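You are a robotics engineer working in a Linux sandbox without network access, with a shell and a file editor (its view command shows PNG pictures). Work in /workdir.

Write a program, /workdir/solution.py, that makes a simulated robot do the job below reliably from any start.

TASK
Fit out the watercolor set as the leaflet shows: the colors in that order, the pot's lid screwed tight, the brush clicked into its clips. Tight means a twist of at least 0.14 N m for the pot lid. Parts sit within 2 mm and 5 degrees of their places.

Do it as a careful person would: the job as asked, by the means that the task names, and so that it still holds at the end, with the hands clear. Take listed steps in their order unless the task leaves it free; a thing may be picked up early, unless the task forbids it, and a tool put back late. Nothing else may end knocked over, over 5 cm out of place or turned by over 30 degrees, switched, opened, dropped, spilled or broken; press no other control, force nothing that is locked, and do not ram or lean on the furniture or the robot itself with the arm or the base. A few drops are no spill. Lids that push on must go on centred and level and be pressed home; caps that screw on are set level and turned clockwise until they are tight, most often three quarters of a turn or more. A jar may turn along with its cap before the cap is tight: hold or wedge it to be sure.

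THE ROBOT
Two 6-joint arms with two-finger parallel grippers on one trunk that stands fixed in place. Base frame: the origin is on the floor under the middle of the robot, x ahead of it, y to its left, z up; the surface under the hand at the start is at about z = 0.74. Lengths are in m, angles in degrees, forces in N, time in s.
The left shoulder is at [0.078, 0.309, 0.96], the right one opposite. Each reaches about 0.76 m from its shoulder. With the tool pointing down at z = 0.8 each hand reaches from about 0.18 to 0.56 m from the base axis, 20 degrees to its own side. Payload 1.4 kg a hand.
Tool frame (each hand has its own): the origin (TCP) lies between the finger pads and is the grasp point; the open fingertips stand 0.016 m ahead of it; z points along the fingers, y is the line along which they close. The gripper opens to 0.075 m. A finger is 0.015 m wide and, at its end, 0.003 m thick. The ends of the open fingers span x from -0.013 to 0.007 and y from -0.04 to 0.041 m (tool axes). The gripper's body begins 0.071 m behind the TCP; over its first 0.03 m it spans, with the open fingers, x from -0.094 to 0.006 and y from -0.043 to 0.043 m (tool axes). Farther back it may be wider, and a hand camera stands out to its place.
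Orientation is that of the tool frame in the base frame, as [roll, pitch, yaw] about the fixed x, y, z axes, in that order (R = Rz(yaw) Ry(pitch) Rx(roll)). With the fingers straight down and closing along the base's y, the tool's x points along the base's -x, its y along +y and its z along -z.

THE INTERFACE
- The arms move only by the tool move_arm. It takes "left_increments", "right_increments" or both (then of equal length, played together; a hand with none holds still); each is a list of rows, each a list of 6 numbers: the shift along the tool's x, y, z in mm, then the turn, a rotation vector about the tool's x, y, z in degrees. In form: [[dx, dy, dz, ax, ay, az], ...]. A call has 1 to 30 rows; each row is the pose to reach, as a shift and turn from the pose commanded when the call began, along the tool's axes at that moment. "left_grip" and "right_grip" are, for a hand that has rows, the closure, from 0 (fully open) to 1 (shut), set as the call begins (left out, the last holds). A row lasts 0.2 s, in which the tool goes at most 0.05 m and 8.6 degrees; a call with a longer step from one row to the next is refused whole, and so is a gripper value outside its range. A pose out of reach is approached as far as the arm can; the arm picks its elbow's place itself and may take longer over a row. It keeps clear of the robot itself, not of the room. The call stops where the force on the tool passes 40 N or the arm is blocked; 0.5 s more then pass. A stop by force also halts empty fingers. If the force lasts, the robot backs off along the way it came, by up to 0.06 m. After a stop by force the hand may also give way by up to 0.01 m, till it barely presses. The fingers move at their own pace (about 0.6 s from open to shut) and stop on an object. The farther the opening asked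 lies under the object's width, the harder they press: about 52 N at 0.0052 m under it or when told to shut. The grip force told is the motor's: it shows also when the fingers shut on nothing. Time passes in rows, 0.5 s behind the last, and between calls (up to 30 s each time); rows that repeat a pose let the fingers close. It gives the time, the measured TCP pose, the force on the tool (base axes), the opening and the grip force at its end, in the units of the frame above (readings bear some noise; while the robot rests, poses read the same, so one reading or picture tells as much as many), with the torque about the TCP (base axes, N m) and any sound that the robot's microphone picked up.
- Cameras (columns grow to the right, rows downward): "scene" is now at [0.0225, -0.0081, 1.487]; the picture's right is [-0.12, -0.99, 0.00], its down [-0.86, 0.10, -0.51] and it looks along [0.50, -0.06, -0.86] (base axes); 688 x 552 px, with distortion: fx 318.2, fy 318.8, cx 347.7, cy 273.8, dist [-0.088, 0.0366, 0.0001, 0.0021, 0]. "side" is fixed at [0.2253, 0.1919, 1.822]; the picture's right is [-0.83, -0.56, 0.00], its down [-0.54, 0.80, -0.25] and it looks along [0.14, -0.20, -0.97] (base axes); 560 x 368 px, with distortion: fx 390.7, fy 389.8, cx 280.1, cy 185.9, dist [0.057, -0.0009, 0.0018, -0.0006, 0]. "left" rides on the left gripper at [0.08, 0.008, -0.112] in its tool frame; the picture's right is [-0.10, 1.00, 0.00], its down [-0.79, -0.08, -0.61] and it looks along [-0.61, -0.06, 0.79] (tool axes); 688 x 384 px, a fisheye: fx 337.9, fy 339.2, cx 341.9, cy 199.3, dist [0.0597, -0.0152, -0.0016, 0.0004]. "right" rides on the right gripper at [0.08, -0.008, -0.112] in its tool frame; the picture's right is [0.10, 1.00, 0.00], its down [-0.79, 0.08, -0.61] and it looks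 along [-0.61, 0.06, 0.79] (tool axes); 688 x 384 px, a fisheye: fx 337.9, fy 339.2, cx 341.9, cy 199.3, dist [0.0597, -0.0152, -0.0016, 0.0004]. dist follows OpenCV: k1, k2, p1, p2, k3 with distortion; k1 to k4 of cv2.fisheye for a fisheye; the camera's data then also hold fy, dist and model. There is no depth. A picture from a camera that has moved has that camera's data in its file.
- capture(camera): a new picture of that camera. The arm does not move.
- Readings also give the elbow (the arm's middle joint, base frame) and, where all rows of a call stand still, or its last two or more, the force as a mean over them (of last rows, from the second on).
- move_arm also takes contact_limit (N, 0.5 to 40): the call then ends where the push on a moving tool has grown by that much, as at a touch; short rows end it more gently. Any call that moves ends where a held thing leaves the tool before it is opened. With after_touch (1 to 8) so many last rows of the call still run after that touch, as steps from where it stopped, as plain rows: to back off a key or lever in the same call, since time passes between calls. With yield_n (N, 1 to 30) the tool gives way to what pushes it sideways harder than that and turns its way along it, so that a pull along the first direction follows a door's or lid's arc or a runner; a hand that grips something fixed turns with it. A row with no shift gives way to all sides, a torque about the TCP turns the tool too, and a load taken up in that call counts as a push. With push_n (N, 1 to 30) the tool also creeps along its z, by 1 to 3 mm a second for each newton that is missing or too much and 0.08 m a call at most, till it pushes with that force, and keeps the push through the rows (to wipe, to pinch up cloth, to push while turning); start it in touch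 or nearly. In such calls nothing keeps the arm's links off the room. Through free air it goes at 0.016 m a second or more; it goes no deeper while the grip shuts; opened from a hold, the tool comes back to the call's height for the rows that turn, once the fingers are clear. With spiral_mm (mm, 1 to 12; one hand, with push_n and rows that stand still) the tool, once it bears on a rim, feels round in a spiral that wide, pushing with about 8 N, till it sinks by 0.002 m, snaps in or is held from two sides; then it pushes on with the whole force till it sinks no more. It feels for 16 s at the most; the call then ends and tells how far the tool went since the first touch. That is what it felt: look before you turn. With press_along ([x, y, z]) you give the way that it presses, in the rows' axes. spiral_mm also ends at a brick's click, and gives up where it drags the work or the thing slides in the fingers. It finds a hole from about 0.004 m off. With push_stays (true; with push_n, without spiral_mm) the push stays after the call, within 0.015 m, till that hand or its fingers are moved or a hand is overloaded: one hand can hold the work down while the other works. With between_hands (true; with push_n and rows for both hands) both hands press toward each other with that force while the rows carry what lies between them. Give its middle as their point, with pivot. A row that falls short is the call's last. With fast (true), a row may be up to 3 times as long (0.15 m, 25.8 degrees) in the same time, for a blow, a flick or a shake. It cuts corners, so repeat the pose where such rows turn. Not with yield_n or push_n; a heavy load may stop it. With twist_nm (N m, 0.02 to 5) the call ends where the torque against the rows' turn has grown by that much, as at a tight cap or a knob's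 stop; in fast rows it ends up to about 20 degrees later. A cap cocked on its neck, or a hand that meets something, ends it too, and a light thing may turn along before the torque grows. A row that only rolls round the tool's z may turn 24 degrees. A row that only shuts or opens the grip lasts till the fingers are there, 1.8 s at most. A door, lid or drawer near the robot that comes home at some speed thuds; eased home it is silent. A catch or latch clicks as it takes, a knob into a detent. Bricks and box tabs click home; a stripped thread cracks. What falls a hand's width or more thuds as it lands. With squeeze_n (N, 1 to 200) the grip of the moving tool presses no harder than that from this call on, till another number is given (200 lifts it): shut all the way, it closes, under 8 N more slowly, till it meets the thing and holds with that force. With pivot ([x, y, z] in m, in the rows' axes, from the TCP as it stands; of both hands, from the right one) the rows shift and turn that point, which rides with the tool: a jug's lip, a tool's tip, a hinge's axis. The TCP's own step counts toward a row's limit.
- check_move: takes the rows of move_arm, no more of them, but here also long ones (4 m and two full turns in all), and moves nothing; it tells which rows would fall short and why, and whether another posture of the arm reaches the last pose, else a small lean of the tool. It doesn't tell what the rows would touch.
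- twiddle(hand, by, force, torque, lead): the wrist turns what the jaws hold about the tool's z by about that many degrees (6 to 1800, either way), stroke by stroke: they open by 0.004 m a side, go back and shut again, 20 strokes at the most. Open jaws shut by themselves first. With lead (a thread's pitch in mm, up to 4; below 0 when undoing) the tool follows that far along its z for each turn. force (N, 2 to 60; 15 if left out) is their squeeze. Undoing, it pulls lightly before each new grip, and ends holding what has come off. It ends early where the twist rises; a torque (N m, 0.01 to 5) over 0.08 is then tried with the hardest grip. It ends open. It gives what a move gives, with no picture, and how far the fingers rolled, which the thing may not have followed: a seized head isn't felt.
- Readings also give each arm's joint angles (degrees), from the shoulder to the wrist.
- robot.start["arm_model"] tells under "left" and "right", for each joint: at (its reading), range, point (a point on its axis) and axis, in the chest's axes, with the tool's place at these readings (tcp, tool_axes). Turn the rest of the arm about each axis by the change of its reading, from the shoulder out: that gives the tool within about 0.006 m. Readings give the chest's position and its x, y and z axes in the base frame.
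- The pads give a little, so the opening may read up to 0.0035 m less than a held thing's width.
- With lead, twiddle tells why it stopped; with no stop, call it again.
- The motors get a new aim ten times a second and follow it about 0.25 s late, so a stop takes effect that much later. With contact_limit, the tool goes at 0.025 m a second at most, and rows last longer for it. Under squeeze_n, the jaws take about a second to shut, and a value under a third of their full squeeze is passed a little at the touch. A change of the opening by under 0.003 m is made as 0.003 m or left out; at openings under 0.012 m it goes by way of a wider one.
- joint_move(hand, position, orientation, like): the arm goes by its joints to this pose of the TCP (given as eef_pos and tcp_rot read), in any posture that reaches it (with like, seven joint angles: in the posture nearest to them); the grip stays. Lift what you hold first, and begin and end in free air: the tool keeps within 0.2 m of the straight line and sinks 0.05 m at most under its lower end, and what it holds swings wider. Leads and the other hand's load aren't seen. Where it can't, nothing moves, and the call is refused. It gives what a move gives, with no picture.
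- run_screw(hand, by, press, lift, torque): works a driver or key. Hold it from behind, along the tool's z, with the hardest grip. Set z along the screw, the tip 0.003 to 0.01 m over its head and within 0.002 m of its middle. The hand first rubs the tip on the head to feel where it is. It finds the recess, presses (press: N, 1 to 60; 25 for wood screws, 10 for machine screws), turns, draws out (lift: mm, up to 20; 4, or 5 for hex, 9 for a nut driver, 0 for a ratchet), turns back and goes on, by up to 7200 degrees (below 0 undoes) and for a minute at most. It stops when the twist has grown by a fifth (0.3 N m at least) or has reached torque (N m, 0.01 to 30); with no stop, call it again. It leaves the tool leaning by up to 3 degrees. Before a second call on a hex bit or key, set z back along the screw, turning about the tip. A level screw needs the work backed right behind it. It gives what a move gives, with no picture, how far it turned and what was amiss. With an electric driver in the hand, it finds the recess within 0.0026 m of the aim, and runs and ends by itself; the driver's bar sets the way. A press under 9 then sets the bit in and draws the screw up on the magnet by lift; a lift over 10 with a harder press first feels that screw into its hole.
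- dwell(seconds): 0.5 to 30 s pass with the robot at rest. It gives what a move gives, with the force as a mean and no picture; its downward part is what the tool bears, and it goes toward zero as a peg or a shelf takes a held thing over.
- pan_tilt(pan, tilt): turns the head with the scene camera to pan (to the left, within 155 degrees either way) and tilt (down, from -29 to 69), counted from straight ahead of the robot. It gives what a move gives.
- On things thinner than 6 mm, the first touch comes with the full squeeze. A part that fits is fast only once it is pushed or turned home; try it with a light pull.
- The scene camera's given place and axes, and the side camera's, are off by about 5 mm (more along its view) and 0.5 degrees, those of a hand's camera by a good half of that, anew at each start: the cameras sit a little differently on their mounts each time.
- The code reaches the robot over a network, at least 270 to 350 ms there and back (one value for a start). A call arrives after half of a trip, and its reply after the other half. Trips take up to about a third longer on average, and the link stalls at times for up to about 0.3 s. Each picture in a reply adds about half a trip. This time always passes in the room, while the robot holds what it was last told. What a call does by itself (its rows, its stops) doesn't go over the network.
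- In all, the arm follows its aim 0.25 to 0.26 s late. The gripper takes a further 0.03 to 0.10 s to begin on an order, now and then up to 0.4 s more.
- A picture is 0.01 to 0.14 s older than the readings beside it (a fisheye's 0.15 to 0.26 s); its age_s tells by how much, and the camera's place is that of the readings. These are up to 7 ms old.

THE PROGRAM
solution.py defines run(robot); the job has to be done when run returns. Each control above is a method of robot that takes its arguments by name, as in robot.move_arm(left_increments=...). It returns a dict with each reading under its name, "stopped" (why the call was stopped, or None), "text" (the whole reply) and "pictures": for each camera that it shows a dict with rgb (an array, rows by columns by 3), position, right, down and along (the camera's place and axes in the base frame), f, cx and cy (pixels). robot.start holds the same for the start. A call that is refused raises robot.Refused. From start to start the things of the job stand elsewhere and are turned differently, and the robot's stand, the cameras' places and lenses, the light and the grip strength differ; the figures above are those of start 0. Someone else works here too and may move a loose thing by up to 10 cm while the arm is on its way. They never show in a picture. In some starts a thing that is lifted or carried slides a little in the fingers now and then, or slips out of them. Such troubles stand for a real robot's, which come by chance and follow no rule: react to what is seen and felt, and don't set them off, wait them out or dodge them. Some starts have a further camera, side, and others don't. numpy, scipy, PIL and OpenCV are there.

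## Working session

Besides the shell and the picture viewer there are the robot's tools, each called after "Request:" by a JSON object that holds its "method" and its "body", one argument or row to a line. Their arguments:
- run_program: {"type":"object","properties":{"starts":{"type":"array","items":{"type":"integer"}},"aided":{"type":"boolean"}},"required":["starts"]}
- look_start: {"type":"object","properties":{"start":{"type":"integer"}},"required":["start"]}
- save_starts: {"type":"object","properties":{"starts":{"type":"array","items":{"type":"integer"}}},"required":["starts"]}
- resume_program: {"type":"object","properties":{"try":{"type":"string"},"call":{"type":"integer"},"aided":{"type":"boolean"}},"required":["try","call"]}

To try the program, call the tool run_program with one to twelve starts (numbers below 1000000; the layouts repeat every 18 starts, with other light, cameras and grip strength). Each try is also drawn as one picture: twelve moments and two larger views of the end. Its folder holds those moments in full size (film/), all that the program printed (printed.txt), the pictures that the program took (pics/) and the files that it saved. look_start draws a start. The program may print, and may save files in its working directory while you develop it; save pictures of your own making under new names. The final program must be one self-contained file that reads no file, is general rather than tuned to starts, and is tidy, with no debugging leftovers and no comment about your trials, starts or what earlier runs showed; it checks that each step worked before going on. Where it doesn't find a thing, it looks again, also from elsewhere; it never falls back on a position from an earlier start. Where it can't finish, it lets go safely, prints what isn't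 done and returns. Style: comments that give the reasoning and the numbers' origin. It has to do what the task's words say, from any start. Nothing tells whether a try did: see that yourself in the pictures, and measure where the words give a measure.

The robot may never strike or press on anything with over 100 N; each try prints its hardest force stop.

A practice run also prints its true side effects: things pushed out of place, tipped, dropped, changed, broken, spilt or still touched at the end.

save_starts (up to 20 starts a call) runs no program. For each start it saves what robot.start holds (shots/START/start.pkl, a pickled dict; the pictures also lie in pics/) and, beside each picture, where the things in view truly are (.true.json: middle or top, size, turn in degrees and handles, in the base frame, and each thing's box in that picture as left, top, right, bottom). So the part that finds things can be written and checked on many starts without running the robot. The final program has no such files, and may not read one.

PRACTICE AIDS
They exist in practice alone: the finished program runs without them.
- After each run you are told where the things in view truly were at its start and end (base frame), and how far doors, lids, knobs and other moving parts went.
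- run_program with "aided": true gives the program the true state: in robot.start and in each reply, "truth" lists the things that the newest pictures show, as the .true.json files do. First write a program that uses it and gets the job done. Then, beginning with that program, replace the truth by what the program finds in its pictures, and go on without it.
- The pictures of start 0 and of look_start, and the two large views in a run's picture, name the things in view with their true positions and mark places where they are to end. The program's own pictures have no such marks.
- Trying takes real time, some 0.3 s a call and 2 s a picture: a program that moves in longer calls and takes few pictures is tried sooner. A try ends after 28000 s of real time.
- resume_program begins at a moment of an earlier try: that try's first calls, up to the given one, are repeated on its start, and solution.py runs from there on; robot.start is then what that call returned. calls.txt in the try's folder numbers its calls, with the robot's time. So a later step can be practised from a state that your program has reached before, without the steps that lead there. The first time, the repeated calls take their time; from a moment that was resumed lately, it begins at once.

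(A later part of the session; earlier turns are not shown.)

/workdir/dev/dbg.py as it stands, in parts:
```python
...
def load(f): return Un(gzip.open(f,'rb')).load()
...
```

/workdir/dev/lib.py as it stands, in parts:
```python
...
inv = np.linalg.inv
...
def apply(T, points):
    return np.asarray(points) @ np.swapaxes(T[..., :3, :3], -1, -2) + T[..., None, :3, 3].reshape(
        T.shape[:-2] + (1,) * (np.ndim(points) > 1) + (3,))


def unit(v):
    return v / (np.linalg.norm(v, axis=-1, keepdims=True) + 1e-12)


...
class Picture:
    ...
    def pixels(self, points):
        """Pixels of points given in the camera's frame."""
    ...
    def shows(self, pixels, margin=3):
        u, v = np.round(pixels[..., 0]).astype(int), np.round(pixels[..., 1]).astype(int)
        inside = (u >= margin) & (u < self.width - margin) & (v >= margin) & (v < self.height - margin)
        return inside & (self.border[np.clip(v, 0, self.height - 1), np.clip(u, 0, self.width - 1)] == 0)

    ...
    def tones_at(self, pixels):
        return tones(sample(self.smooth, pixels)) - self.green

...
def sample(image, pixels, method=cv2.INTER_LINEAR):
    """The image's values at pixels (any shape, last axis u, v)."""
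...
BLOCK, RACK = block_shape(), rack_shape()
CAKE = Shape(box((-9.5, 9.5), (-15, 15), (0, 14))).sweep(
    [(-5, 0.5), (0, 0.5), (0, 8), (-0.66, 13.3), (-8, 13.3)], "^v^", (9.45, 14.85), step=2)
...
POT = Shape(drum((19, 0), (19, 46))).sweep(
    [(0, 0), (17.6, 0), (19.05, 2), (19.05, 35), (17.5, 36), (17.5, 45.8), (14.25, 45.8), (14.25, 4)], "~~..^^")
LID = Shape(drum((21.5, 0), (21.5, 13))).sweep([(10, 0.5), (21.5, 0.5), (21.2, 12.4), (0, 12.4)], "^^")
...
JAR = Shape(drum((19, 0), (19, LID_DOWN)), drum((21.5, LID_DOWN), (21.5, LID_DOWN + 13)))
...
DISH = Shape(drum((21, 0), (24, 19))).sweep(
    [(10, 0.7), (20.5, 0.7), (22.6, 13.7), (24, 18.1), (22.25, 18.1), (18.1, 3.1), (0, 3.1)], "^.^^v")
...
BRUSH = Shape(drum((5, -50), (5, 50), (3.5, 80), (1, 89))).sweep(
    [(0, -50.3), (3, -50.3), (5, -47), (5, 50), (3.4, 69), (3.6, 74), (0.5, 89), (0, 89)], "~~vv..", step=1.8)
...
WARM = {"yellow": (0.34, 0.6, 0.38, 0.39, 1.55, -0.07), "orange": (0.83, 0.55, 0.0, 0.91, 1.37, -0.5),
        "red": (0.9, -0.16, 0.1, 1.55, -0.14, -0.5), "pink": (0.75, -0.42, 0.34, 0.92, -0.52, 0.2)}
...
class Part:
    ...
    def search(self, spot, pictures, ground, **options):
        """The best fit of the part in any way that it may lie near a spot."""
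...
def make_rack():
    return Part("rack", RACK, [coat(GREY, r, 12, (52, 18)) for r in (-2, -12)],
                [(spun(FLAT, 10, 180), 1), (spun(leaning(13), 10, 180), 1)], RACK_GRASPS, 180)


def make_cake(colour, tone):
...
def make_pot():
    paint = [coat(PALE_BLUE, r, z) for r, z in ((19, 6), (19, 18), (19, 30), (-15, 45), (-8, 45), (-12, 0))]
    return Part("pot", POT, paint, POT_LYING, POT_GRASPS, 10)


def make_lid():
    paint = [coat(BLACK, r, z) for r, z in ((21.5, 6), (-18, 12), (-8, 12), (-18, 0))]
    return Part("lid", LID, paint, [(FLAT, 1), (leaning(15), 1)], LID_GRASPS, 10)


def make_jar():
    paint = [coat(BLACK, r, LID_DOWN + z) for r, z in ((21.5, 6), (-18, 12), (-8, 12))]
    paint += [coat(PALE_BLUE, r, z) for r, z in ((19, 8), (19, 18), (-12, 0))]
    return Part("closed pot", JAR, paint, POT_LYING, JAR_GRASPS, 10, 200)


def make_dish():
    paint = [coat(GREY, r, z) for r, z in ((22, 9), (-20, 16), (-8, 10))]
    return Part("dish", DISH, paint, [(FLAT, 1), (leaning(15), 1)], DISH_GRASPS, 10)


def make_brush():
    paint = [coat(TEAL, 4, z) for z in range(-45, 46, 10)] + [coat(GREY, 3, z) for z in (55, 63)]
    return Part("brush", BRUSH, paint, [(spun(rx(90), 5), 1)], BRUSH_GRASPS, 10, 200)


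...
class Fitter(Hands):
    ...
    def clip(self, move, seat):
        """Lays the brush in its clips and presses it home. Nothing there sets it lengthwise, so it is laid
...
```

```bash
cd /workdir; head -c 9000 runs/021_start8/notes.txt; echo; tail -n 12 runs/021_start5/notes.txt | cut -c1-200; for s in 3 11 5; do tail -n1 runs/021_start$s/notes.txt; done
```

```text
[24] calibrated left 8 [1.2 1.1 0.8 0.5 1.7 0.4 1.1 0.6]
[62] calibrated right 8 [1.2 0.9 0.5 0.6 0.5 0.6 1.1 0.3]
[77] locate rack 0.6292129056918064 [451.5 251.8 747.9]
[77] locate rack 0.8034182187232457 [ 574.  -168.   737.9]
[77] locate yellow cake 0.5581929600385881 [ 649.9 -514.7  752.2]
[77] locate orange cake 0.8000334231893037 [636.2 163.2 738.5]
[77] locate red cake 0.8011036056411261 [378.1 276.9 746. ]
[77] locate pink cake 0.7666984113483957 [240.3 230.9 741.3]
[77] locate purple cake 0.7535491035028367 [ 243.5 -108.9  738.3]
[77] locate blue cake 0.7827236849652941 [301.6 -16.6 739.5]
[77] locate green cake 0.6658183726038925 [406.  356.8 748.7]
[77] locate brown cake 0.7183282044661796 [319.5 235.5 746.3]
[77] locate pot 0.710900367944441 [ 587.3 -270.8  739.4]
[77] locate lid 0.7687010367440907 [ 540.5 -398.   737.8]
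[77] locate dish 0.5715138741806794 [ 360.2 -246.2  747.1]
[77] locate brush 0.5510395777242034 [ 306.8 -295.1  756.1]
[77] MARK rack real 249 clock 157.2
[77] PLAN rack left w 38 lean 10 10 cost 0.3 last
[83] inspect rack merit 0.64 0.65 [-1.6 -1.1 -3.  -0.   0.  -0.1] foot 745.0
[84] settle [-1.1 -0.2 -0.7]
[86] closed 37.8 of 38 [-0.   1.   0.7 -0.2 -0.  -0.1]
[87] in hand 0.55 0.55 [-0.  -0.1 -0.7  0.8  0.7  0.5]
[87] bite off 1.4 [-0.3 -0.1 -1.4]
[88] insert (1, -1) 1 [inf 0.8 inf 0.6 1.9 0.6 0.6 0.5]
[90] in hand 0.52 0.57 [-0.3  0.2  0.8 -0.1 -0.2 -0.3]
[90] sight 0.78/169 [ 0.   0.6  0.4 -1.6 -0.  -0. ]
[91] corner [0.1 0.3 1.4] [4.2, 0.2, 0.4]
[93] level [ 0.2  0.8  2.1 -0.4 -0.6 -0.1] [-7.3, 3.4, 1.3]
[98] sight 0.82/187 [-1.  -0.  -0.8  0.5 -0.  -0.1]
[100] sight 0.74/163 [ 0.3  0.5  0.8  0.1  0.3 -0. ]
[100] JUDGE rack seated 0.69/0.67 free 0.70/0.69 rise 0.8 [-0.6 -0.2 -0.7 -2.2  0.8  0. ] [-0.4  0.2 -0.1  0.   0.2 -0.1]
[100] TRUE rack [-0.8 -0.3  0.2] tilt 0 yaw 0.0 [0.753, 0.766]
[100] MARK rack real 348 clock 210.5
[100] PLAN rack right w 38 lean 16 16 cost 0.8 last
[108] inspect rack merit 0.71 0.68 [ 1.6  0.1 -1.3 -0.   0.  -0.4] foot 738.7
[109] settle [ 1.  -0.   0.7]
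[111] closed 37.8 of 38 [-1.3 -0.1 -0.2 -0.3 -0.2  0.1]
[112] in hand 0.74 0.66 [ 1.2  0.1 -2.2  0.1 -0.1 -0.3]
[112] bite off 1.2 [ 2.9 -0.2 -1.2]
[113] insert (1, -1) 1 [1.  0.9 0.6 0.6 0.8 0.7 0.6 0.5]
[115] in hand 0.53 0.56 [ 0.  -0.1  0.7 -0.4  1.1 -0.1]
[115] sight 0.86/106 [-0.2 -0.5  0.  -0.2  0.2  0.1]
[116] corner [1.2 0.7 3.3] [3.9, 3.3, -1.1]
[118] level [-1.2  0.3  1.1 -0.5 -0.3  0.1] [-4.4, -4.0, 1.4]
[123] sight 0.91/140 [-1.1 -0.1  0.6  0.1  0.   0. ]
[125] sight 0.89/110 [-0.1 -0.7 -0.   0.6  0.1 -0. ]
[125] JUDGE rack seated 0.73/0.68 free 0.72/0.64 rise 0.0 [ 1.6  0.6 -0.2  0.  -0.2 -0.2] [ 0.5  0.7  0.7 -0.   0.2 -0.1]
[125] TRUE rack [ 0.6 -0.6  0.2] tilt 0 yaw 0.0 [0.753, 0.766]
[125] MARK yellow cake real 444 clock 257.9
[125] PLAN yellow cake right w 19 lean 45 8 cost 8.7 [340.  75. 740.]
[125] TROUBLE the right arm has no way there
[125] PLAN yellow cake right w 19 lean 45 8 cost 8.7 [340.  75. 740.]
[125] TROUBLE the right arm has no way there
[125] PLAN yellow cake right w 19 lean 45 8 cost 8.7 [340.  75. 740.]
[125] TROUBLE the right arm has no way there
[125] PLAN yellow cake right w 19 lean 45 8 cost 8.7 [340.  75. 740.]
[125] TROUBLE the right arm has no way there
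[125] PLAN yellow cake right w 19 lean 45 8 cost 8.7 [340.  75. 740.]
[125] TROUBLE the right arm has no way there
[125] PLAN yellow cake right w 19 lean 45 8 cost 8.7 [340.  75. 740.]
[125] TROUBLE the right arm has no way there
[125] PLAN yellow cake right w 19 lean 45 8 cost 8.7 [340.  75. 740.]
[125] TROUBLE the right arm has no way there
[125] PLAN yellow cake right w 19 lean 45 8 cost 8.7 [340.  75. 740.]
[125] TROUBLE the right arm has no way there
[125] PLAN yellow cake right w 19 lean 45 8 cost 8.7 [340.  75. 740.]
[125] TROUBLE the right arm has no way there
[125] PLAN yellow cake right w 19 lean 45 8 cost 8.7 [340.  75. 740.]
[125] TROUBLE the right arm has no way there
[125] PLAN yellow cake right w 19 lean 45 8 cost 8.7 [340.  75. 740.]
[125] TROUBLE the right arm has no way there
[125] PLAN yellow cake right w 19 lean 45 8 cost 8.7 [340.  75. 740.]
[125] TROUBLE the right arm has no way there
[125] MARK orange cake real 471 clock 257.9
[125] PLAN orange cake left w 30 lean 42 42 cost 4.1 last
[133] inspect orange cake merit 0.80 0.80 [-2.3  1.   1.8  0.   0.   1.1] foot 741.8
[134] settle [ 1.7 -0.6  2.1]
[135] settle [-1.1  0.1 -0.8]
[137] closed 29.1 of 30 [-0.6 -1.1 -0.4  0.2 -0.3  0.3]
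[138] in hand 0.60 0.72 [ 0.9 -0.   0.3  0.   0.8 -0. ]
[138] bite off 0.6 [-1.1 -1.3 -0.6]
[139] insert (1, -1) 1 [0.7 0.7 inf inf 0.6 0.6 inf inf]
[139] TROUBLE the left arm has no way there
[139] TROUBLE there is no room for the orange cake
[139] TROUBLE there is no room for the orange cake
[139] TROUBLE there is no room for the orange cake
[139] TROUBLE there is no room for the orange cake
[139] TROUBLE there is no room for the orange cake
[139] TROUBLE there is no room for the orange cake
[139] TROUBLE there is no room for the orange cake
[139] TROUBLE there is no room for the orange cake
[139] TROUBLE there is no room for the orange cake
[139] TROUBLE there is no room for the orange cake
[139] TROUBLE there is no room for the orange cake
[139] MARK red cake real 546 clock 314.7
[139] TROUBLE there is no room for the orange cake
[139] TROUBLE there is no room for the orange cake
[139] TROUBLE there is no room for the orange cake
[139] TROUBLE there is no room for the orange cake
[139] TROUBLE there is no room for the orange cake
[139] TROUBLE there is no room for the orange cake
[139] TROUBLE there is no room for the orange cake
[139] TROUBLE there is no room for the orange cake
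[139] TROUBLE there is no room for the orange cake
[139] TROUBLE there is no room for the orange cake
[139] TROUBLE there is no room for the orange cake
[139] TROUBLE there is no room for the orange cake
[139] MARK pink cake real 549 clock 314.7
[139] TROUBLE there is no room for the orange cake
[139] TROUBLE there is no room for the orange cake
[139] TROUBLE there is no room for the orange cake
[139] TROUBLE there is no room for the orange cake
[139] TROUBLE there is no room for the orange cake
[139] TROUBLE there is no room for the orange cake
[139] TROUBLE there is no room for the orange cake
[139] TROUBLE there is no room for the orange cake
[139] TROUBLE there is no room for the orange cake
[139] TROUBLE there is no room for the orange cake
[139] TROUBLE there is no room for the orange cake
[139] TROUBLE there is no room for the orange cake
[139] MARK purple cake real 552 clock 314.7
[139] TROUBLE there is no room for the orange cake
[139] TROUBLE there is no room for the orange cake
[139] TROUBLE there is no room for the orange cake
[139] TROUBLE there is no room for the orange cake
[139] TROUBLE there is no room for the orange cake
[139] TROUBLE there is no room for the orange cake
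[139] TROUBLE there is no room for the orange cake
[139] TROUBLE there is no room for the orange cake
[139] TROUBLE there is no room for the orange cake
[139] TROUBLE there is no room for the orange cake
[139] TROUBLE there is no room for the orange cake
[139] TROUBLE there is no room for the orange cake
[139] MARK blue cake real 555 clock 314.7
[139] TROUBLE there is no room for the orange cake
[139] TROUBLE there is no room for the orange cake
[139] TROUBLE there is no room for the orange cake
[139] TROUBLE there is no room for the orange cake
[139] TROUBLE there is no room for the orange cake
[139] TROUBLE there is no room for the orange cake
[139] TROUBLE there is no room for the orange cake
[139] TROUBLE there is no room for the orange cake
[139] TROUBLE there is no room for the orange cake
[139] TROUBLE there is no room for the orange cake
[139] TROUBLE there is no room for the orange cake
[139] TROUBLE there is no room for the orange cake
[139] MARK green cake real 557 clock 314.7
[139] TROUBLE there is no room for the orange cake
[139] TROUBLE there is no room for the orange cake
[139] TROUBLE there is no room for the orange cake
[139] TROUBLE there is no room for the orange cake
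[139] TROUBLE there is no room for the orange cake
[139] TROUBLE there is no room for the orange cake
[139] TROUBLE there is no room for the orange cake
[139] TROUBLE there is no room for the orange cake
[139] TROUBLE there is no room for the orange cake
[139] TROUBLE there is no room for the orange cake
[139] TROUBLE there is no room for the orange cake
[139] TROUBLE there is no room for the orange cake
[139] MARK brown cake real 560 clock 314.7
[139] TROUBLE there is no room for the orange cake
[139] TROUBLE there is no room for the orange cake
[139] TROUBLE there is no room for the orange cake
[139] TROUBLE there is no room for the orange cake
[139] TROUBLE there is no room for the orange cake
[139] TROUBLE there is no room for the orange cake
[139] TROUBLE there is no room for the orange cake
[139] TROUBLE there is no room for the orange cake
[139] TROUBLE there is no room 
    ~~~~~~~~^^
  File "/workdir/dev/lib.py", line 1561, in park
    self.travel(arm, self.rest_pose(arm), self.unexplored() if self.top is None else self.terrain())
    ~~~~~~~~~~~^^^^^^^^^^^^^^^^^^^^^^^^^^^^^^^^^^^^^^^^^^^^^^^^^^^^^^^^^^^^^^^^^^^^^^^^^^^^^^^^^^^^^
  File "/workdir/dev/lib.py", line 1546, in travel
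    arm.swing(route(arm, goal, terrain, load), **options)
              ~~~~~^^^^^^^^^^^^^^^^^^^^^^^^^^
  File "/workdir/dev/lib.py", line 1376, in route
    raise Trouble("the %s arm has no way there" % arm.name)
lib.Trouble: the right arm has no way there

[698] END real 2458
[2221] END real 8843
[1143] END real 4634
[698] END real 2458
```

```bash
cd /workdir && cat > dev/nt.py <<'E'
import sys,re
run=sys.argv[1]; pat=sys.argv[2] if len(sys.argv)>2 else '.'; lo=int(sys.argv[3]) if len(sys.argv)>3 else 0; hi=int(sys.argv[4]) if len(sys.argv)>4 else 99999
seen={}; out=[]
for l in open('/workdir/runs/%s/notes.txt'%run):
    m=re.match(r'\[(\d+)\]',l)
    if not m: continue
    if lo<=int(m[1])<=hi and re.search(pat,l):
        l=re.sub(r'(\d\.\d\d)\d+',r'\1',l.rstrip()); l=re.sub(r' +',' ',l).replace('[ ','[').replace(' ]',']')
        if l in seen: seen[l]+=1
        else: seen[l]=1; out.append(l)
for l in out: print(l[:170]+(' x%d'%seen[l] if seen[l]>1 else ''))
E
python dev/nt.py 021_start5 'MARK|TROUB|TRUE|locate|PLAN|stopped|drag' | head -120
```

```text
[76] locate rack 0.79 [614.4 39.7 738.7]
[76] locate rack 0.70 [472. 265.3 743.1]
[76] locate yellow cake 0.53 [544.1 -489.4 747.2]
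[76] locate orange cake 0.73 [460.1 147.7 744.1]
[76] locate red cake 0.78 [402.9 302.4 747.5]
[76] locate pink cake 0.78 [533.9 293.8 747.7]
[76] locate purple cake 0.66 [526.1 377.7 743.5]
[76] locate blue cake 0.81 [547.3 160.8 746.4]
[76] locate green cake 0.79 [445.4 369.9 744.]
[76] locate brown cake 0.51 [321.1 -258.2 755.8]
[76] locate pot 0.63 [624.5 -97.3 739.4]
[76] locate lid 0.81 [715.1 -223.9 737.4]
[76] locate dish 0.57 [411.4 -288.9 750.4]
[76] locate brush 0.63 [338.7 -251.6 759.2]
[76] MARK rack real 267 clock 157.8
[76] PLAN rack left w 53 lean 45 45 cost 6.8 [415. -200. 748.]
[111] TROUBLE the fingers don't get hold of the rack
[111] PLAN rack left w 53 lean 45 45 cost 6.8 [415. -200. 748.]
[126] PLAN rack right w 38 lean 8 8 cost 0.3 last
[150] TRUE rack [0.8 -0.2 0.2] tilt 0 yaw 0.0 [0.75, 0.76]
[150] MARK rack real 530 clock 307.0
[150] PLAN rack left w 38 lean 14 16 cost 0.8 last
[174] TRUE rack [0.6 0.7 0.2] tilt 0 yaw 0.0 [0.75, 0.76]
[174] MARK yellow cake real 605 clock 352.0
[181] TROUBLE the yellow cake isn't where it was
[190] locate yellow cake 0.59 [351.1 -472.4 727.6]
[194] TROUBLE the yellow cake lies otherwise than was thought
[198] TROUBLE the yellow cake lies otherwise than was thought
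[202] drag right [-86.6 50. 0.] [-42.2 28.4 120.2 10.7 71. 19.6]
[207] PLAN yellow cake right w 30 lean 9 16 cost 0.9 last
[212] TROUBLE the yellow cake isn't where it was
[220] locate yellow cake 0.64 [539.6 -476. 750.2]
[220] TROUBLE the yellow cake is out of reach x7
[220] MARK orange cake real 748 clock 443.9
[220] PLAN orange cake right w 30 lean 20 16 cost 1.7 last
[241] TRUE orange cake [-0.5 1.2 0.1] tilt 0 yaw 0.0 [0.76, 0.77]
[241] MARK red cake real 835 clock 488.0
[241] PLAN red cake left w 30 lean 24 24 cost 1.7 last
[265] TRUE red cake [0.6 1.4 0.1] tilt 0 yaw 0.0 [0.76, 0.77]
[265] MARK pink cake real 931 clock 534.0
[265] PLAN pink cake left w 30 lean 16 16 cost 0.8 last
[276] TROUBLE the fingers don't get hold of the pink cake
[276] PLAN pink cake left w 30 lean 16 16 cost 0.8 last
[288] TROUBLE the fingers don't get hold of the pink cake
[288] PLAN pink cake left w 30 lean 16 16 cost 0.8 last
[299] TROUBLE the fingers don't get hold of the pink cake
[299] PLAN pink cake left w 30 lean 16 16 cost 0.8 last
[310] TROUBLE the fingers don't get hold of the pink cake
[310] PLAN pink cake left w 30 lean 16 16 cost 0.8 last
[322] TROUBLE the fingers don't get hold of the pink cake
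[322] PLAN pink cake left w 30 lean 16 16 cost 0.8 last
[333] TROUBLE the fingers don't get hold of the pink cake
[333] PLAN pink cake left w 30 lean 16 16 cost 0.8 last
[344] TROUBLE the fingers don't get hold of the pink cake
[344] PLAN pink cake left w 30 lean 16 16 cost 0.8 last
[355] TROUBLE the fingers don't get hold of the pink cake
[355] PLAN pink cake left w 30 lean 16 16 cost 0.8 last
[366] TROUBLE the fingers don't get hold of the pink cake
[366] PLAN pink cake left w 30 lean 16 16 cost 0.8 last
[377] TROUBLE the fingers don't get hold of the pink cake
[377] PLAN pink cake left w 30 lean 16 16 cost 0.8 last
[388] TROUBLE the fingers don't get hold of the pink cake
[388] PLAN pink cake left w 30 lean 16 16 cost 0.8 last
[399] TROUBLE the fingers don't get hold of the pink cake
[399] MARK purple cake real 1326 clock 735.7
[399] PLAN purple cake left w 30 lean 27 24 cost 2.7 last
[420] TRUE purple cake [-0.9 0.1 -0.1] tilt 0 yaw 0.0 [0.76, 0.77]
[420] MARK blue cake real 1401 clock 774.5
[420] PLAN blue cake left w 30 lean 16 16 cost 0.8 last
[456] TRUE blue cake [-0.7 0.5 -0.1] tilt 0 yaw 0.0 [0.76, 0.77]
[456] MARK green cake real 1518 clock 832.6
[456] PLAN green cake left w 30 lean 8 8 cost 0.3 last
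[477] TRUE green cake [0.4 0.7 -0.1] tilt 0 yaw 0.0 [0.76, 0.77]
[477] MARK brown cake real 1608 clock 871.1
[484] TROUBLE the brown cake isn't where it was
[493] locate brown cake 0.49 [320.2 -254. 751.6]
[493] PLAN brown cake left w 19 lean 20 10 cost 5.0 [290. 25. 740.]
[500] TROUBLE the brown cake lies otherwise than was thought
[500] PLAN brown cake left w 30 lean 26 49 cost 10.4 [292.2 -81.7 749.5]
[504] TROUBLE the brown cake lies otherwise than was thought
[511] TROUBLE the brown cake isn't where it was
[521] locate brown cake 0.53 [316.5 -232.8 756.9]
[521] PLAN brown cake right w 19 lean 8 8 cost 3.8 last
[525] TROUBLE the brown cake lies otherwise than was thought
[525] PLAN brown cake right w 19 lean 17 8 cost 5.0 last
[529] TROUBLE the brown cake lies otherwise than was thought
[529] PLAN brown cake left w 19 lean 18 8 cost 4.8 [290. -25. 740.]
[536] TROUBLE the brown cake isn't where it was
[548] locate brown cake 0.48 [321.4 -202.5 752.3]
[548] PLAN brown cake right w 30 lean 0 10 cost 3.4 [290. -25. 740.]
[553] TROUBLE the brown cake isn't where it was
[561] locate brown cake 0.70 [264.8 218.5 740.3]
[561] PLAN brown cake left w 19 lean 8 8 cost 3.8 last
[587] TRUE brown cake [-0.5 1.1 -0.] tilt 0 yaw 0.0 [0.76, 0.77]
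[587] MARK pot real 2090 clock 1130.2
[587] PLAN pot right w 38 lean 30 30 cost 2.7 last
[612] TRUE pot [0.3 0.6 0.7] tilt 0 yaw -90.0 [0.75, 0.79]
[612] MARK lid real 2189 clock 1179.6
[612] PLAN lid right w 43 lean 45 45 cost 5.7 last
[623] TROUBLE the fingers don't get hold of the lid
[623] PLAN lid right w 43 lean 45 45 cost 5.7 last
[635] TROUBLE the fingers don't get hold of the lid
[635] PLAN lid right w 43 lean 45 45 cost 5.7 last
[646] TROUBLE the fingers don't get hold of the lid
[646] PLAN lid right w 43 lean 45 45 cost 5.7 last
[657] TROUBLE the fingers don't get hold of the lid
[657] PLAN lid right w 43 lean 45 45 cost 5.7 last
[668] TROUBLE the fingers don't get hold of the lid
[668] PLAN lid right w 43 lean 45 45 cost 5.7 last
[680] TROUBLE the fingers don't get hold of the lid
[680] PLAN lid right w 43 lean 45 45 cost 5.9 last
[694] TROUBLE the fingers don't get hold of the lid
[694] PLAN lid right w 43 lean 45 45 cost 6.2 last
[698] TROUBLE the lid isn't where it was
[698] locate lid None None x93
[698] locate yellow cake None None x90
[698] locate pink cake None None x90
[698] locate dish None None x90
[698] locate brush None None x90
[698] TROUBLE the lid is nowhere to be seen x4
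```

```bash
cd /workdir && python dev/nt.py 021_start5 . 77 126 | head -50; echo; python dev/nt.py 021_start5 . 266 288;  echo; python dev/nt.py 021_start5 . 612 635; python dev/nt.py 021_start5 . 690 698 | head -12
```

```text
[83] inspect rack merit 0.72 0.69 [0. 1.1 0.9 -0. -0. 0.4] foot 740.9
[84] settle [0.8 -0.2 1.7]
[85] settle [-0.3 -0.4 0.3]
[87] closed 54.2 of 53 [-0.8 -0.7 -0.7 0.2 -0.2 0.1]
[88] in hand 0.67 0.60 [-2. -0.2 5.4 -0.2 -2. 0.]
[88] bite off -3.2 [-5.4 -0.6 3.2]
[91] settle [-0.1 0.6 2.]
[92] settle [2.9 -0.2 2.5]
[93] settle [1.5 -0.8 2.5]
[94] settle [1.6 0.8 1.8]
[96] closed 54.5 of 53 [-3.5 0.6 -1.3 -0.3 -0.3 -0.1]
[97] in hand 0.69 0.63 [-0. -0.1 -0.8 -0.5 0.4 -0.2]
[97] bite off -3.0 [2.2 0.3 3.]
[100] settle [2.7 -1. 2.]
[101] settle [-0.3 -0.8 1.7]
[102] settle [0.4 -0.4 1.5]
[103] settle [1.7 -2.1 1.6]
[105] closed 54.2 of 53 [-3.4 -3. 0.7 0.7 -1.3 -0.3]
[106] in hand 0.68 0.62 [0.4 -0.1 0.9 0. -0.3 0.4]
[106] bite off -3.0 [2.6 0.5 3.]
[111] TROUBLE the fingers don't get hold of the rack
[111] PLAN rack left w 53 lean 45 45 cost 6.8 [415. -200. 748.]
[115] inspect rack merit 0.70 0.70 [-3.7 0.6 -0.3 -0. 0. -0.4] foot 740.5
[116] settle [-0.8 0. 0.7]
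[118] closed 54.2 of 53 [-1.7 -0.2 -1.2 0.3 -0.1 -0.1]
[119] in hand 0.65 0.57 [-2. 0.2 1.2 -0.3 -0.2 -0.3]
[119] bite off -1.5 [-1.9 -0.5 1.5]
[122] in hand 0.62 0.62 [0.6 -0.3 -0.9 -0.5 1. -0.2]
[126] PLAN rack right w 38 lean 8 8 cost 0.3 last

[269] inspect pink cake merit 0.74 0.69 [-1.2 -1.5 -0.9 0. 0. -0.2] foot 747.1
[270] settle [-0.2 0.3 0.4]
[272] closed 28.8 of 30 [0.8 -0.8 -0.1 0. 0.1 -0.2]
[273] in hand 0.22 0.69 [0.6 0.1 -0.4 0. 0.7 -0.4]
[276] TROUBLE the fingers don't get hold of the pink cake
[276] PLAN pink cake left w 30 lean 16 16 cost 0.8 last
[280] inspect pink cake merit 0.72 0.66 [0.6 0.5 -0.1 -0. 0. -0.3] foot 747.9
[281] settle [-1. 1. -1.8]
[282] settle [-0. 0.4 -0.]
[284] closed 28.8 of 30 [-0.1 1.1 -2. -0.3 -0.2 -0.]
[285] in hand 0.25 0.67 [0.1 0.3 -0.4 0. 1. -0.5]
[288] TROUBLE the fingers don't get hold of the pink cake
[288] PLAN pink cake left w 30 lean 16 16 cost 0.8 last

[612] sight 0.77/178 [1.1 0.7 0.2 0.2 -0. 0.]
[612] JUDGE pot seated 0.71/0.85 free 0.71/0.85 rise 0.4 [-0.7 0.1 0.4 -0.2 0. -0.] [-0.8 0.3 0.2 -0.1 -0. 0.]
[612] TRUE pot [0.3 0.6 0.7] tilt 0 yaw -90.0 [0.75, 0.79]
[612] MARK lid real 2189 clock 1179.6
[612] PLAN lid right w 43 lean 45 45 cost 5.7 last
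[616] inspect lid merit 0.64 0.49 [-1.5 -2.1 -0. -0. 0. 0.] foot 740.0
[617] settle [-0.3 0.6 -0.8]
[619] closed 42.0 of 43 [-1.2 0.6 -0.4 -0.1 -0.3 -0.2]
[620] in hand 0.32 0.56 [-0.1 -0.1 -3.5 0. -0.1 0.]
[623] TROUBLE the fingers don't get hold of the lid
[623] PLAN lid right w 43 lean 45 45 cost 5.7 last
[627] inspect lid merit 0.63 0.50 [0.4 0.1 0.1 0. -0. 0.] foot 740.1
[628] settle [-1.6 0.4 -1.6]
[629] settle [1.2 0.8 1.3]
[631] closed 41.8 of 43 [-5.1 1. -0.8 -0. -0.9 -0.1]
[632] in hand 0.30 0.50 [-0.1 -0.1 -3. -0.4 -0. 0.4]
[635] TROUBLE the fingers don't get hold of the lid
[635] PLAN lid right w 43 lean 45 45 cost 5.7 last
[690] closed 42.0 of 43 [3.3 0.7 -2. 0. 0.8 -0.3]
[691] in hand 0.29 0.56 [0.8 -0.2 -3.5 -0. -0. 0.2]
[694] TROUBLE the fingers don't get hold of the lid
[694] PLAN lid right w 43 lean 45 45 cost 6.2 last
[698] inspect lid merit 0.59 0.41 [-0.1 0.4 -0.5 0. -0. 0.] foot 740.1
[698] TROUBLE the lid isn't where it was
[698] locate lid None None x93
[698] locate yellow cake None None x90
[698] locate pink cake None None x90
[698] locate dish None None x90
[698] locate brush None None x90
[698] TROUBLE the lid is nowhere to be seen x4
```

```bash
cd /workdir && cat dev/ov.py && python dev/ov.py 021_start5 3 1 full 273 620 698 >/dev/null; cd dev; cat > x6.py <<'E'
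from dbg import *
import glob,sys
np.set_printoptions(precision=2)
for n in sys.argv[2:]:
    for f in sorted(glob.glob('../runs/%s/raw/%04d_*'%(sys.argv[1],int(n)))):
        p,items,_=load(f); sh,T=items[0][:2]
        part={id(CAKE):make_cake('pink',WARM['pink']),id(LID):make_lid(),id(POT):make_pot(),id(DISH):make_dish(),id(RACK):make_rack(),id(BRUSH):make_brush(),id(JAR):make_jar()}[id(sh)]
        seen=inv(p.T)@T; pts,nor=part.paint[:,:3],part.paint[:,3:6]
        facing=np.clip((unit(inv(seen)[:3,3]-pts)*nor).sum(-1),0,1); px=p.pixels(apply(seen,pts)); facing*=p.shows(px)*sample(p.open_view,px)
        t=p.tones_at(px); print(f,p.green)
        for k in range(0,len(pts),7):
            w=facing[k:k+7]>.1
            if w.any(): print('  ',k,w.sum(),np.median(t[k:k+7][w],0),part.paint[k,6:9],np.median(sample(p.smooth,px[k:k+7][w]),0))
E
python x6.py 021_start5 269 273 616 620 698
```

```text
import sys,cv2,glob,numpy as np
sys.path.insert(0,'/workdir/dev')
from dbg import *
# ov.py run cols scale [x0,y0,x1,y1 (in picture px) | full] n...
d=glob.glob('/workdir/runs/'+sys.argv[1]+'*')[0]; cols=int(sys.argv[2]); sc=float(sys.argv[3]); crop=None; ims=[]; bare=False
for n in sys.argv[4:]:
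    if ',' in n: crop=list(map(int,n.split(','))); continue
    if n=='full': crop=None; continue
    if n=='bare': bare=True; continue
    if '_start' in n: d=glob.glob('/workdir/runs/'+n)[0]; continue
    for f in sorted(glob.glob(d+'/raw/%04d_*'%int(n))):
        p,items,_=load(f); im=draw(p,[] if bare else items,sc)[:,:,::-1].copy()
        if crop: im=im[int(crop[1]*sc):int(crop[3]*sc),int(crop[0]*sc):int(crop[2]*sc)].copy()
        cv2.putText(im,f.split('/')[-1][:-4],(4,18),0,.6,(0,0,255),2); ims.append(im)
H=max(i.shape[0] for i in ims);W=max(i.shape[1] for i in ims)
ims=[cv2.copyMakeBorder(i,0,H-i.shape[0],0,W-i.shape[1],0) for i in ims]
while len(ims)%cols: ims.append(ims[0]*0)
cv2.imwrite('/workdir/tmp/a.png',np.vstack([np.hstack(ims[i:i+cols]) for i in range(0,len(ims),cols)]))
../runs/021_start5/raw/0269_aside.pkl [-0.11  0.22  4.69]
   0 7 [ 0.89 -0.51 -0.03] [ 0.75 -0.42  0.34] [156.75  71.17  96.25]
   7 7 [ 0.89 -0.51  0.05] [ 0.75 -0.42  0.34] [170.45  76.34 103.21]
   14 7 [ 0.89 -0.36 -0.98] [ 0.75 -0.42  0.34] [60.46 28.92 30.68]
   21 2 [ 0.88 -0.51 -0.22] [ 0.75 -0.42  0.34] [128.73  58.09  78.63]
   28 5 [ 0.31  0.02 -0.83] [ 0.75 -0.42  0.34] [55.46 44.89 34.8 ]
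   35 2 [ 0.23 -0.16  0.02] [ 0.19 -0.14  0.  ] [119.91 105.71  99.42]
../runs/021_start5/raw/0269_over.pkl [-0.11  0.22  4.69]
   0 7 [ 0.92 -0.53 -0.16] [ 0.75 -0.42  0.34] [140.7   60.76  84.72]
   7 7 [ 0.93 -0.54 -0.19] [ 0.75 -0.42  0.34] [136.67  59.25  81.26]
   14 6 [ 1.05 -0.46 -1.08] [ 0.75 -0.42  0.34] [61.94 22.33 28.04]
   28 4 [ 0.3   0.02 -0.95] [ 0.75 -0.42  0.34] [48.93 39.71 30.37]
../runs/021_start5/raw/0273_held.pkl [-0.11  0.22  4.69]
   0 7 [ 0.8  -0.35 -1.22] [ 0.75 -0.42  0.34] [45.42 20.87 24.63]
   7 7 [ 0.81 -0.37 -1.23] [ 0.75 -0.42  0.34] [44.49 20.52 25.  ]
   14 2 [ 0.75 -0.34 -1.16] [ 0.75 -0.42  0.34] [47.26 23.36 26.6 ]
   21 2 [ 1.05 -0.39 -1.12] [ 0.75 -0.42  0.34] [59.48 21.3  25.88]
   35 4 [ 0.33  0.04 -1.05] [ 0.19 -0.14  0.  ] [44.92 35.85 26.15]
../runs/021_start5/raw/0616_aside.pkl [-0.1   0.24  4.7 ]
   7 6 [ 0.09 -0.09 -1.34] [ 0.2  -0.18 -0.75] [27.06 27.44 23.36]
   14 4 [ 0.12 -0.09 -1.1 ] [ 0.2  -0.18 -0.75] [38.58 36.66 31.47]
   21 7 [ 0.21 -0.17 -0.81] [ 0.2  -0.18 -0.75] [50.81 45.26 42.22]
   28 7 [ 0.21 -0.17 -0.79] [ 0.2  -0.18 -0.75] [51.5  46.28 43.73]
   35 7 [ 0.21 -0.17 -0.8 ] [ 0.2  -0.18 -0.75] [51.18 45.68 42.26]
   42 1 [ 0.19 -0.17 -0.79] [ 0.2  -0.18 -0.75] [51.4  46.38 43.23]
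../runs/021_start5/raw/0616_over.pkl [-0.1   0.24  4.7 ]
   0 1 [-0.02  0.01 -1.57] [ 0.2  -0.18 -0.75] [19.81 22.77 17.18]
   7 7 [ 0.11 -0.01 -2.27] [ 0.2  -0.18 -0.75] [9.43 9.27 6.66]
   14 2 [ 0.2  -0.1  -0.84] [ 0.2  -0.18 -0.75] [50.36 45.02 38.74]
   21 7 [ 0.21 -0.11 -0.94] [ 0.2  -0.18 -0.75] [45.57 40.27 35.07]
   28 7 [ 0.21 -0.1  -0.88] [ 0.2  -0.18 -0.75] [48.14 42.9  37.  ]
   35 7 [ 0.21 -0.1  -0.93] [ 0.2  -0.18 -0.75] [45.92 40.95 34.96]
   42 1 [ 0.21 -0.1  -0.9 ] [ 0.2  -0.18 -0.75] [47.33 42.06 36.22]
../runs/021_start5/raw/0620_held.pkl [-0.1   0.24  4.7 ]
   7 6 [ 0.12 -0.02 -1.85] [ 0.2  -0.18 -0.75] [15.42 15.39 11.92]
   14 2 [ 0.15 -0.06 -0.31] [ 0.2  -0.18 -0.75] [85.68 80.92 67.52]
   21 5 [ 0.19 -0.1  -0.5 ] [ 0.2  -0.18 -0.75] [71.31 64.13 56.7 ]
   28 7 [ 0.19 -0.08 -0.44] [ 0.2  -0.18 -0.75] [76.46 69.19 59.49]
   35 7 [ 0.2  -0.09 -0.37] [ 0.2  -0.18 -0.75] [81.87 73.83 63.21]
   42 1 [ 0.2  -0.1  -0.34] [ 0.2  -0.18 -0.75] [84.36 76.25 65.86]
../runs/021_start5/raw/0698_aside.pkl [-0.1   0.24  4.7 ]
   7 6 [ 0.08 -0.09 -1.29] [ 0.2  -0.18 -0.75] [28.19 28.7  24.73]
   14 4 [ 0.14 -0.09 -1.22] [ 0.2  -0.18 -0.75] [36.61 33.81 29.86]
   21 7 [ 0.2  -0.18 -0.75] [ 0.2  -0.18 -0.75] [53.96 47.89 45.12]
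   28 7 [ 0.19 -0.18 -0.74] [ 0.2  -0.18 -0.75] [54.29 48.59 44.98]
   35 7 [ 0.21 -0.18 -0.77] [ 0.2  -0.18 -0.75] [52.94 46.72 44.19]
   42 1 [ 0.2  -0.16 -0.75] [ 0.2  -0.18 -0.75] [53.92 48.31 44.62]
../runs/021_start5/raw/0698_over.pkl [-0.1   0.24  4.7 ]
   7 7 [ 0.08  0.05 -2.22] [ 0.2  -0.18 -0.75] [10.49 10.53  6.84]
   14 3 [ 0.2  -0.09 -0.65] [ 0.2  -0.18 -0.75] [61.06 54.96 47.4 ]
   21 7 [ 0.21 -0.11 -0.73] [ 0.2  -0.18 -0.75] [56.06 49.96 44.02]
   28 7 [ 0.2  -0.09 -0.76] [ 0.2  -0.18 -0.75] [54.8  49.32 41.99]
   35 7 [ 0.2  -0.09 -0.76] [ 0.2  -0.18 -0.75] [54.68 49.   41.98]
   42 1 [ 0.2  -0.09 -0.72] [ 0.2  -0.18 -0.75] [56.86 50.82 43.67]Traceback (most recent call last):
  File "/workdir/dev/ov.py", line 3, in <module>
    from dbg import *
  File "/workdir/dev/dbg.py", line 2, in <module>
    import lib, pickle, cv2, numpy as np, time, os, gzip, traceback
  File "/workdir/dev/lib.py", line 6, in <module>
    from scipy.optimize import least_squares, linear_sum_assignment
    from ._optimize import *
    from scipy.linalg import cholesky, issymmetric, LinAlgError
    from ._cythonized_array_utils import *
  File "scipy/linalg/_cythonized_array_utils.pyx", line 11, in init scipy.linalg._cythonized_array_utils
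    from scipy._lib._array_api import (Array, array_namespace, is_lazy_array,
                                       is_numpy, is_marray, xp_result_device,
                                       xp_size, xp_result_type)
    from scipy._lib.array_api_compat import (
    ...<11 lines>...
    )
    from numpy import *  # noqa: F403  # pyright: ignore[reportWildcardImportFromLibrary]
    ^^^^^^^^^^^^^^^^^^^
  File "<frozen importlib._bootstrap>", line 1418, in _handle_fromlist
  File "<frozen importlib._bootstrap>", line 1420, in _handle_fromlist
    import numpy.f2py as f2py
    from . import diagnose, f2py2e
    from . import (
    ...<8 lines>...
    )
    from .crackfortran import markoutercomma
    from pathlib import Path
    from ._local import *
    import ntpath
  File "<frozen importlib._bootstrap>", line 1360, in _find_and_load
  File "<frozen importlib._bootstrap>", line 1331, in _find_and_load_unlocked
  File "<frozen importlib._bootstrap>", line 935, in _load_unlocked
  File "<frozen importlib._bootstrap>", line 1176, in exec_module
  File "<frozen ntpath>", line 172, in <module>
  File "/workdir/dev/nt.py", line 2, in <module>
    run=sys.argv[1]; pat=sys.argv[2] if len(sys.argv)>2 else '.'; lo=int(sys.argv[3]) if len(sys.argv)>3 else 0; hi=int(sys.argv[4]) if len(sys.argv)>4 else 99999
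                                                                                                                    ~~~^^^^^^^^^^^^^
ValueError: invalid literal for int() with base 10: 'full'
```

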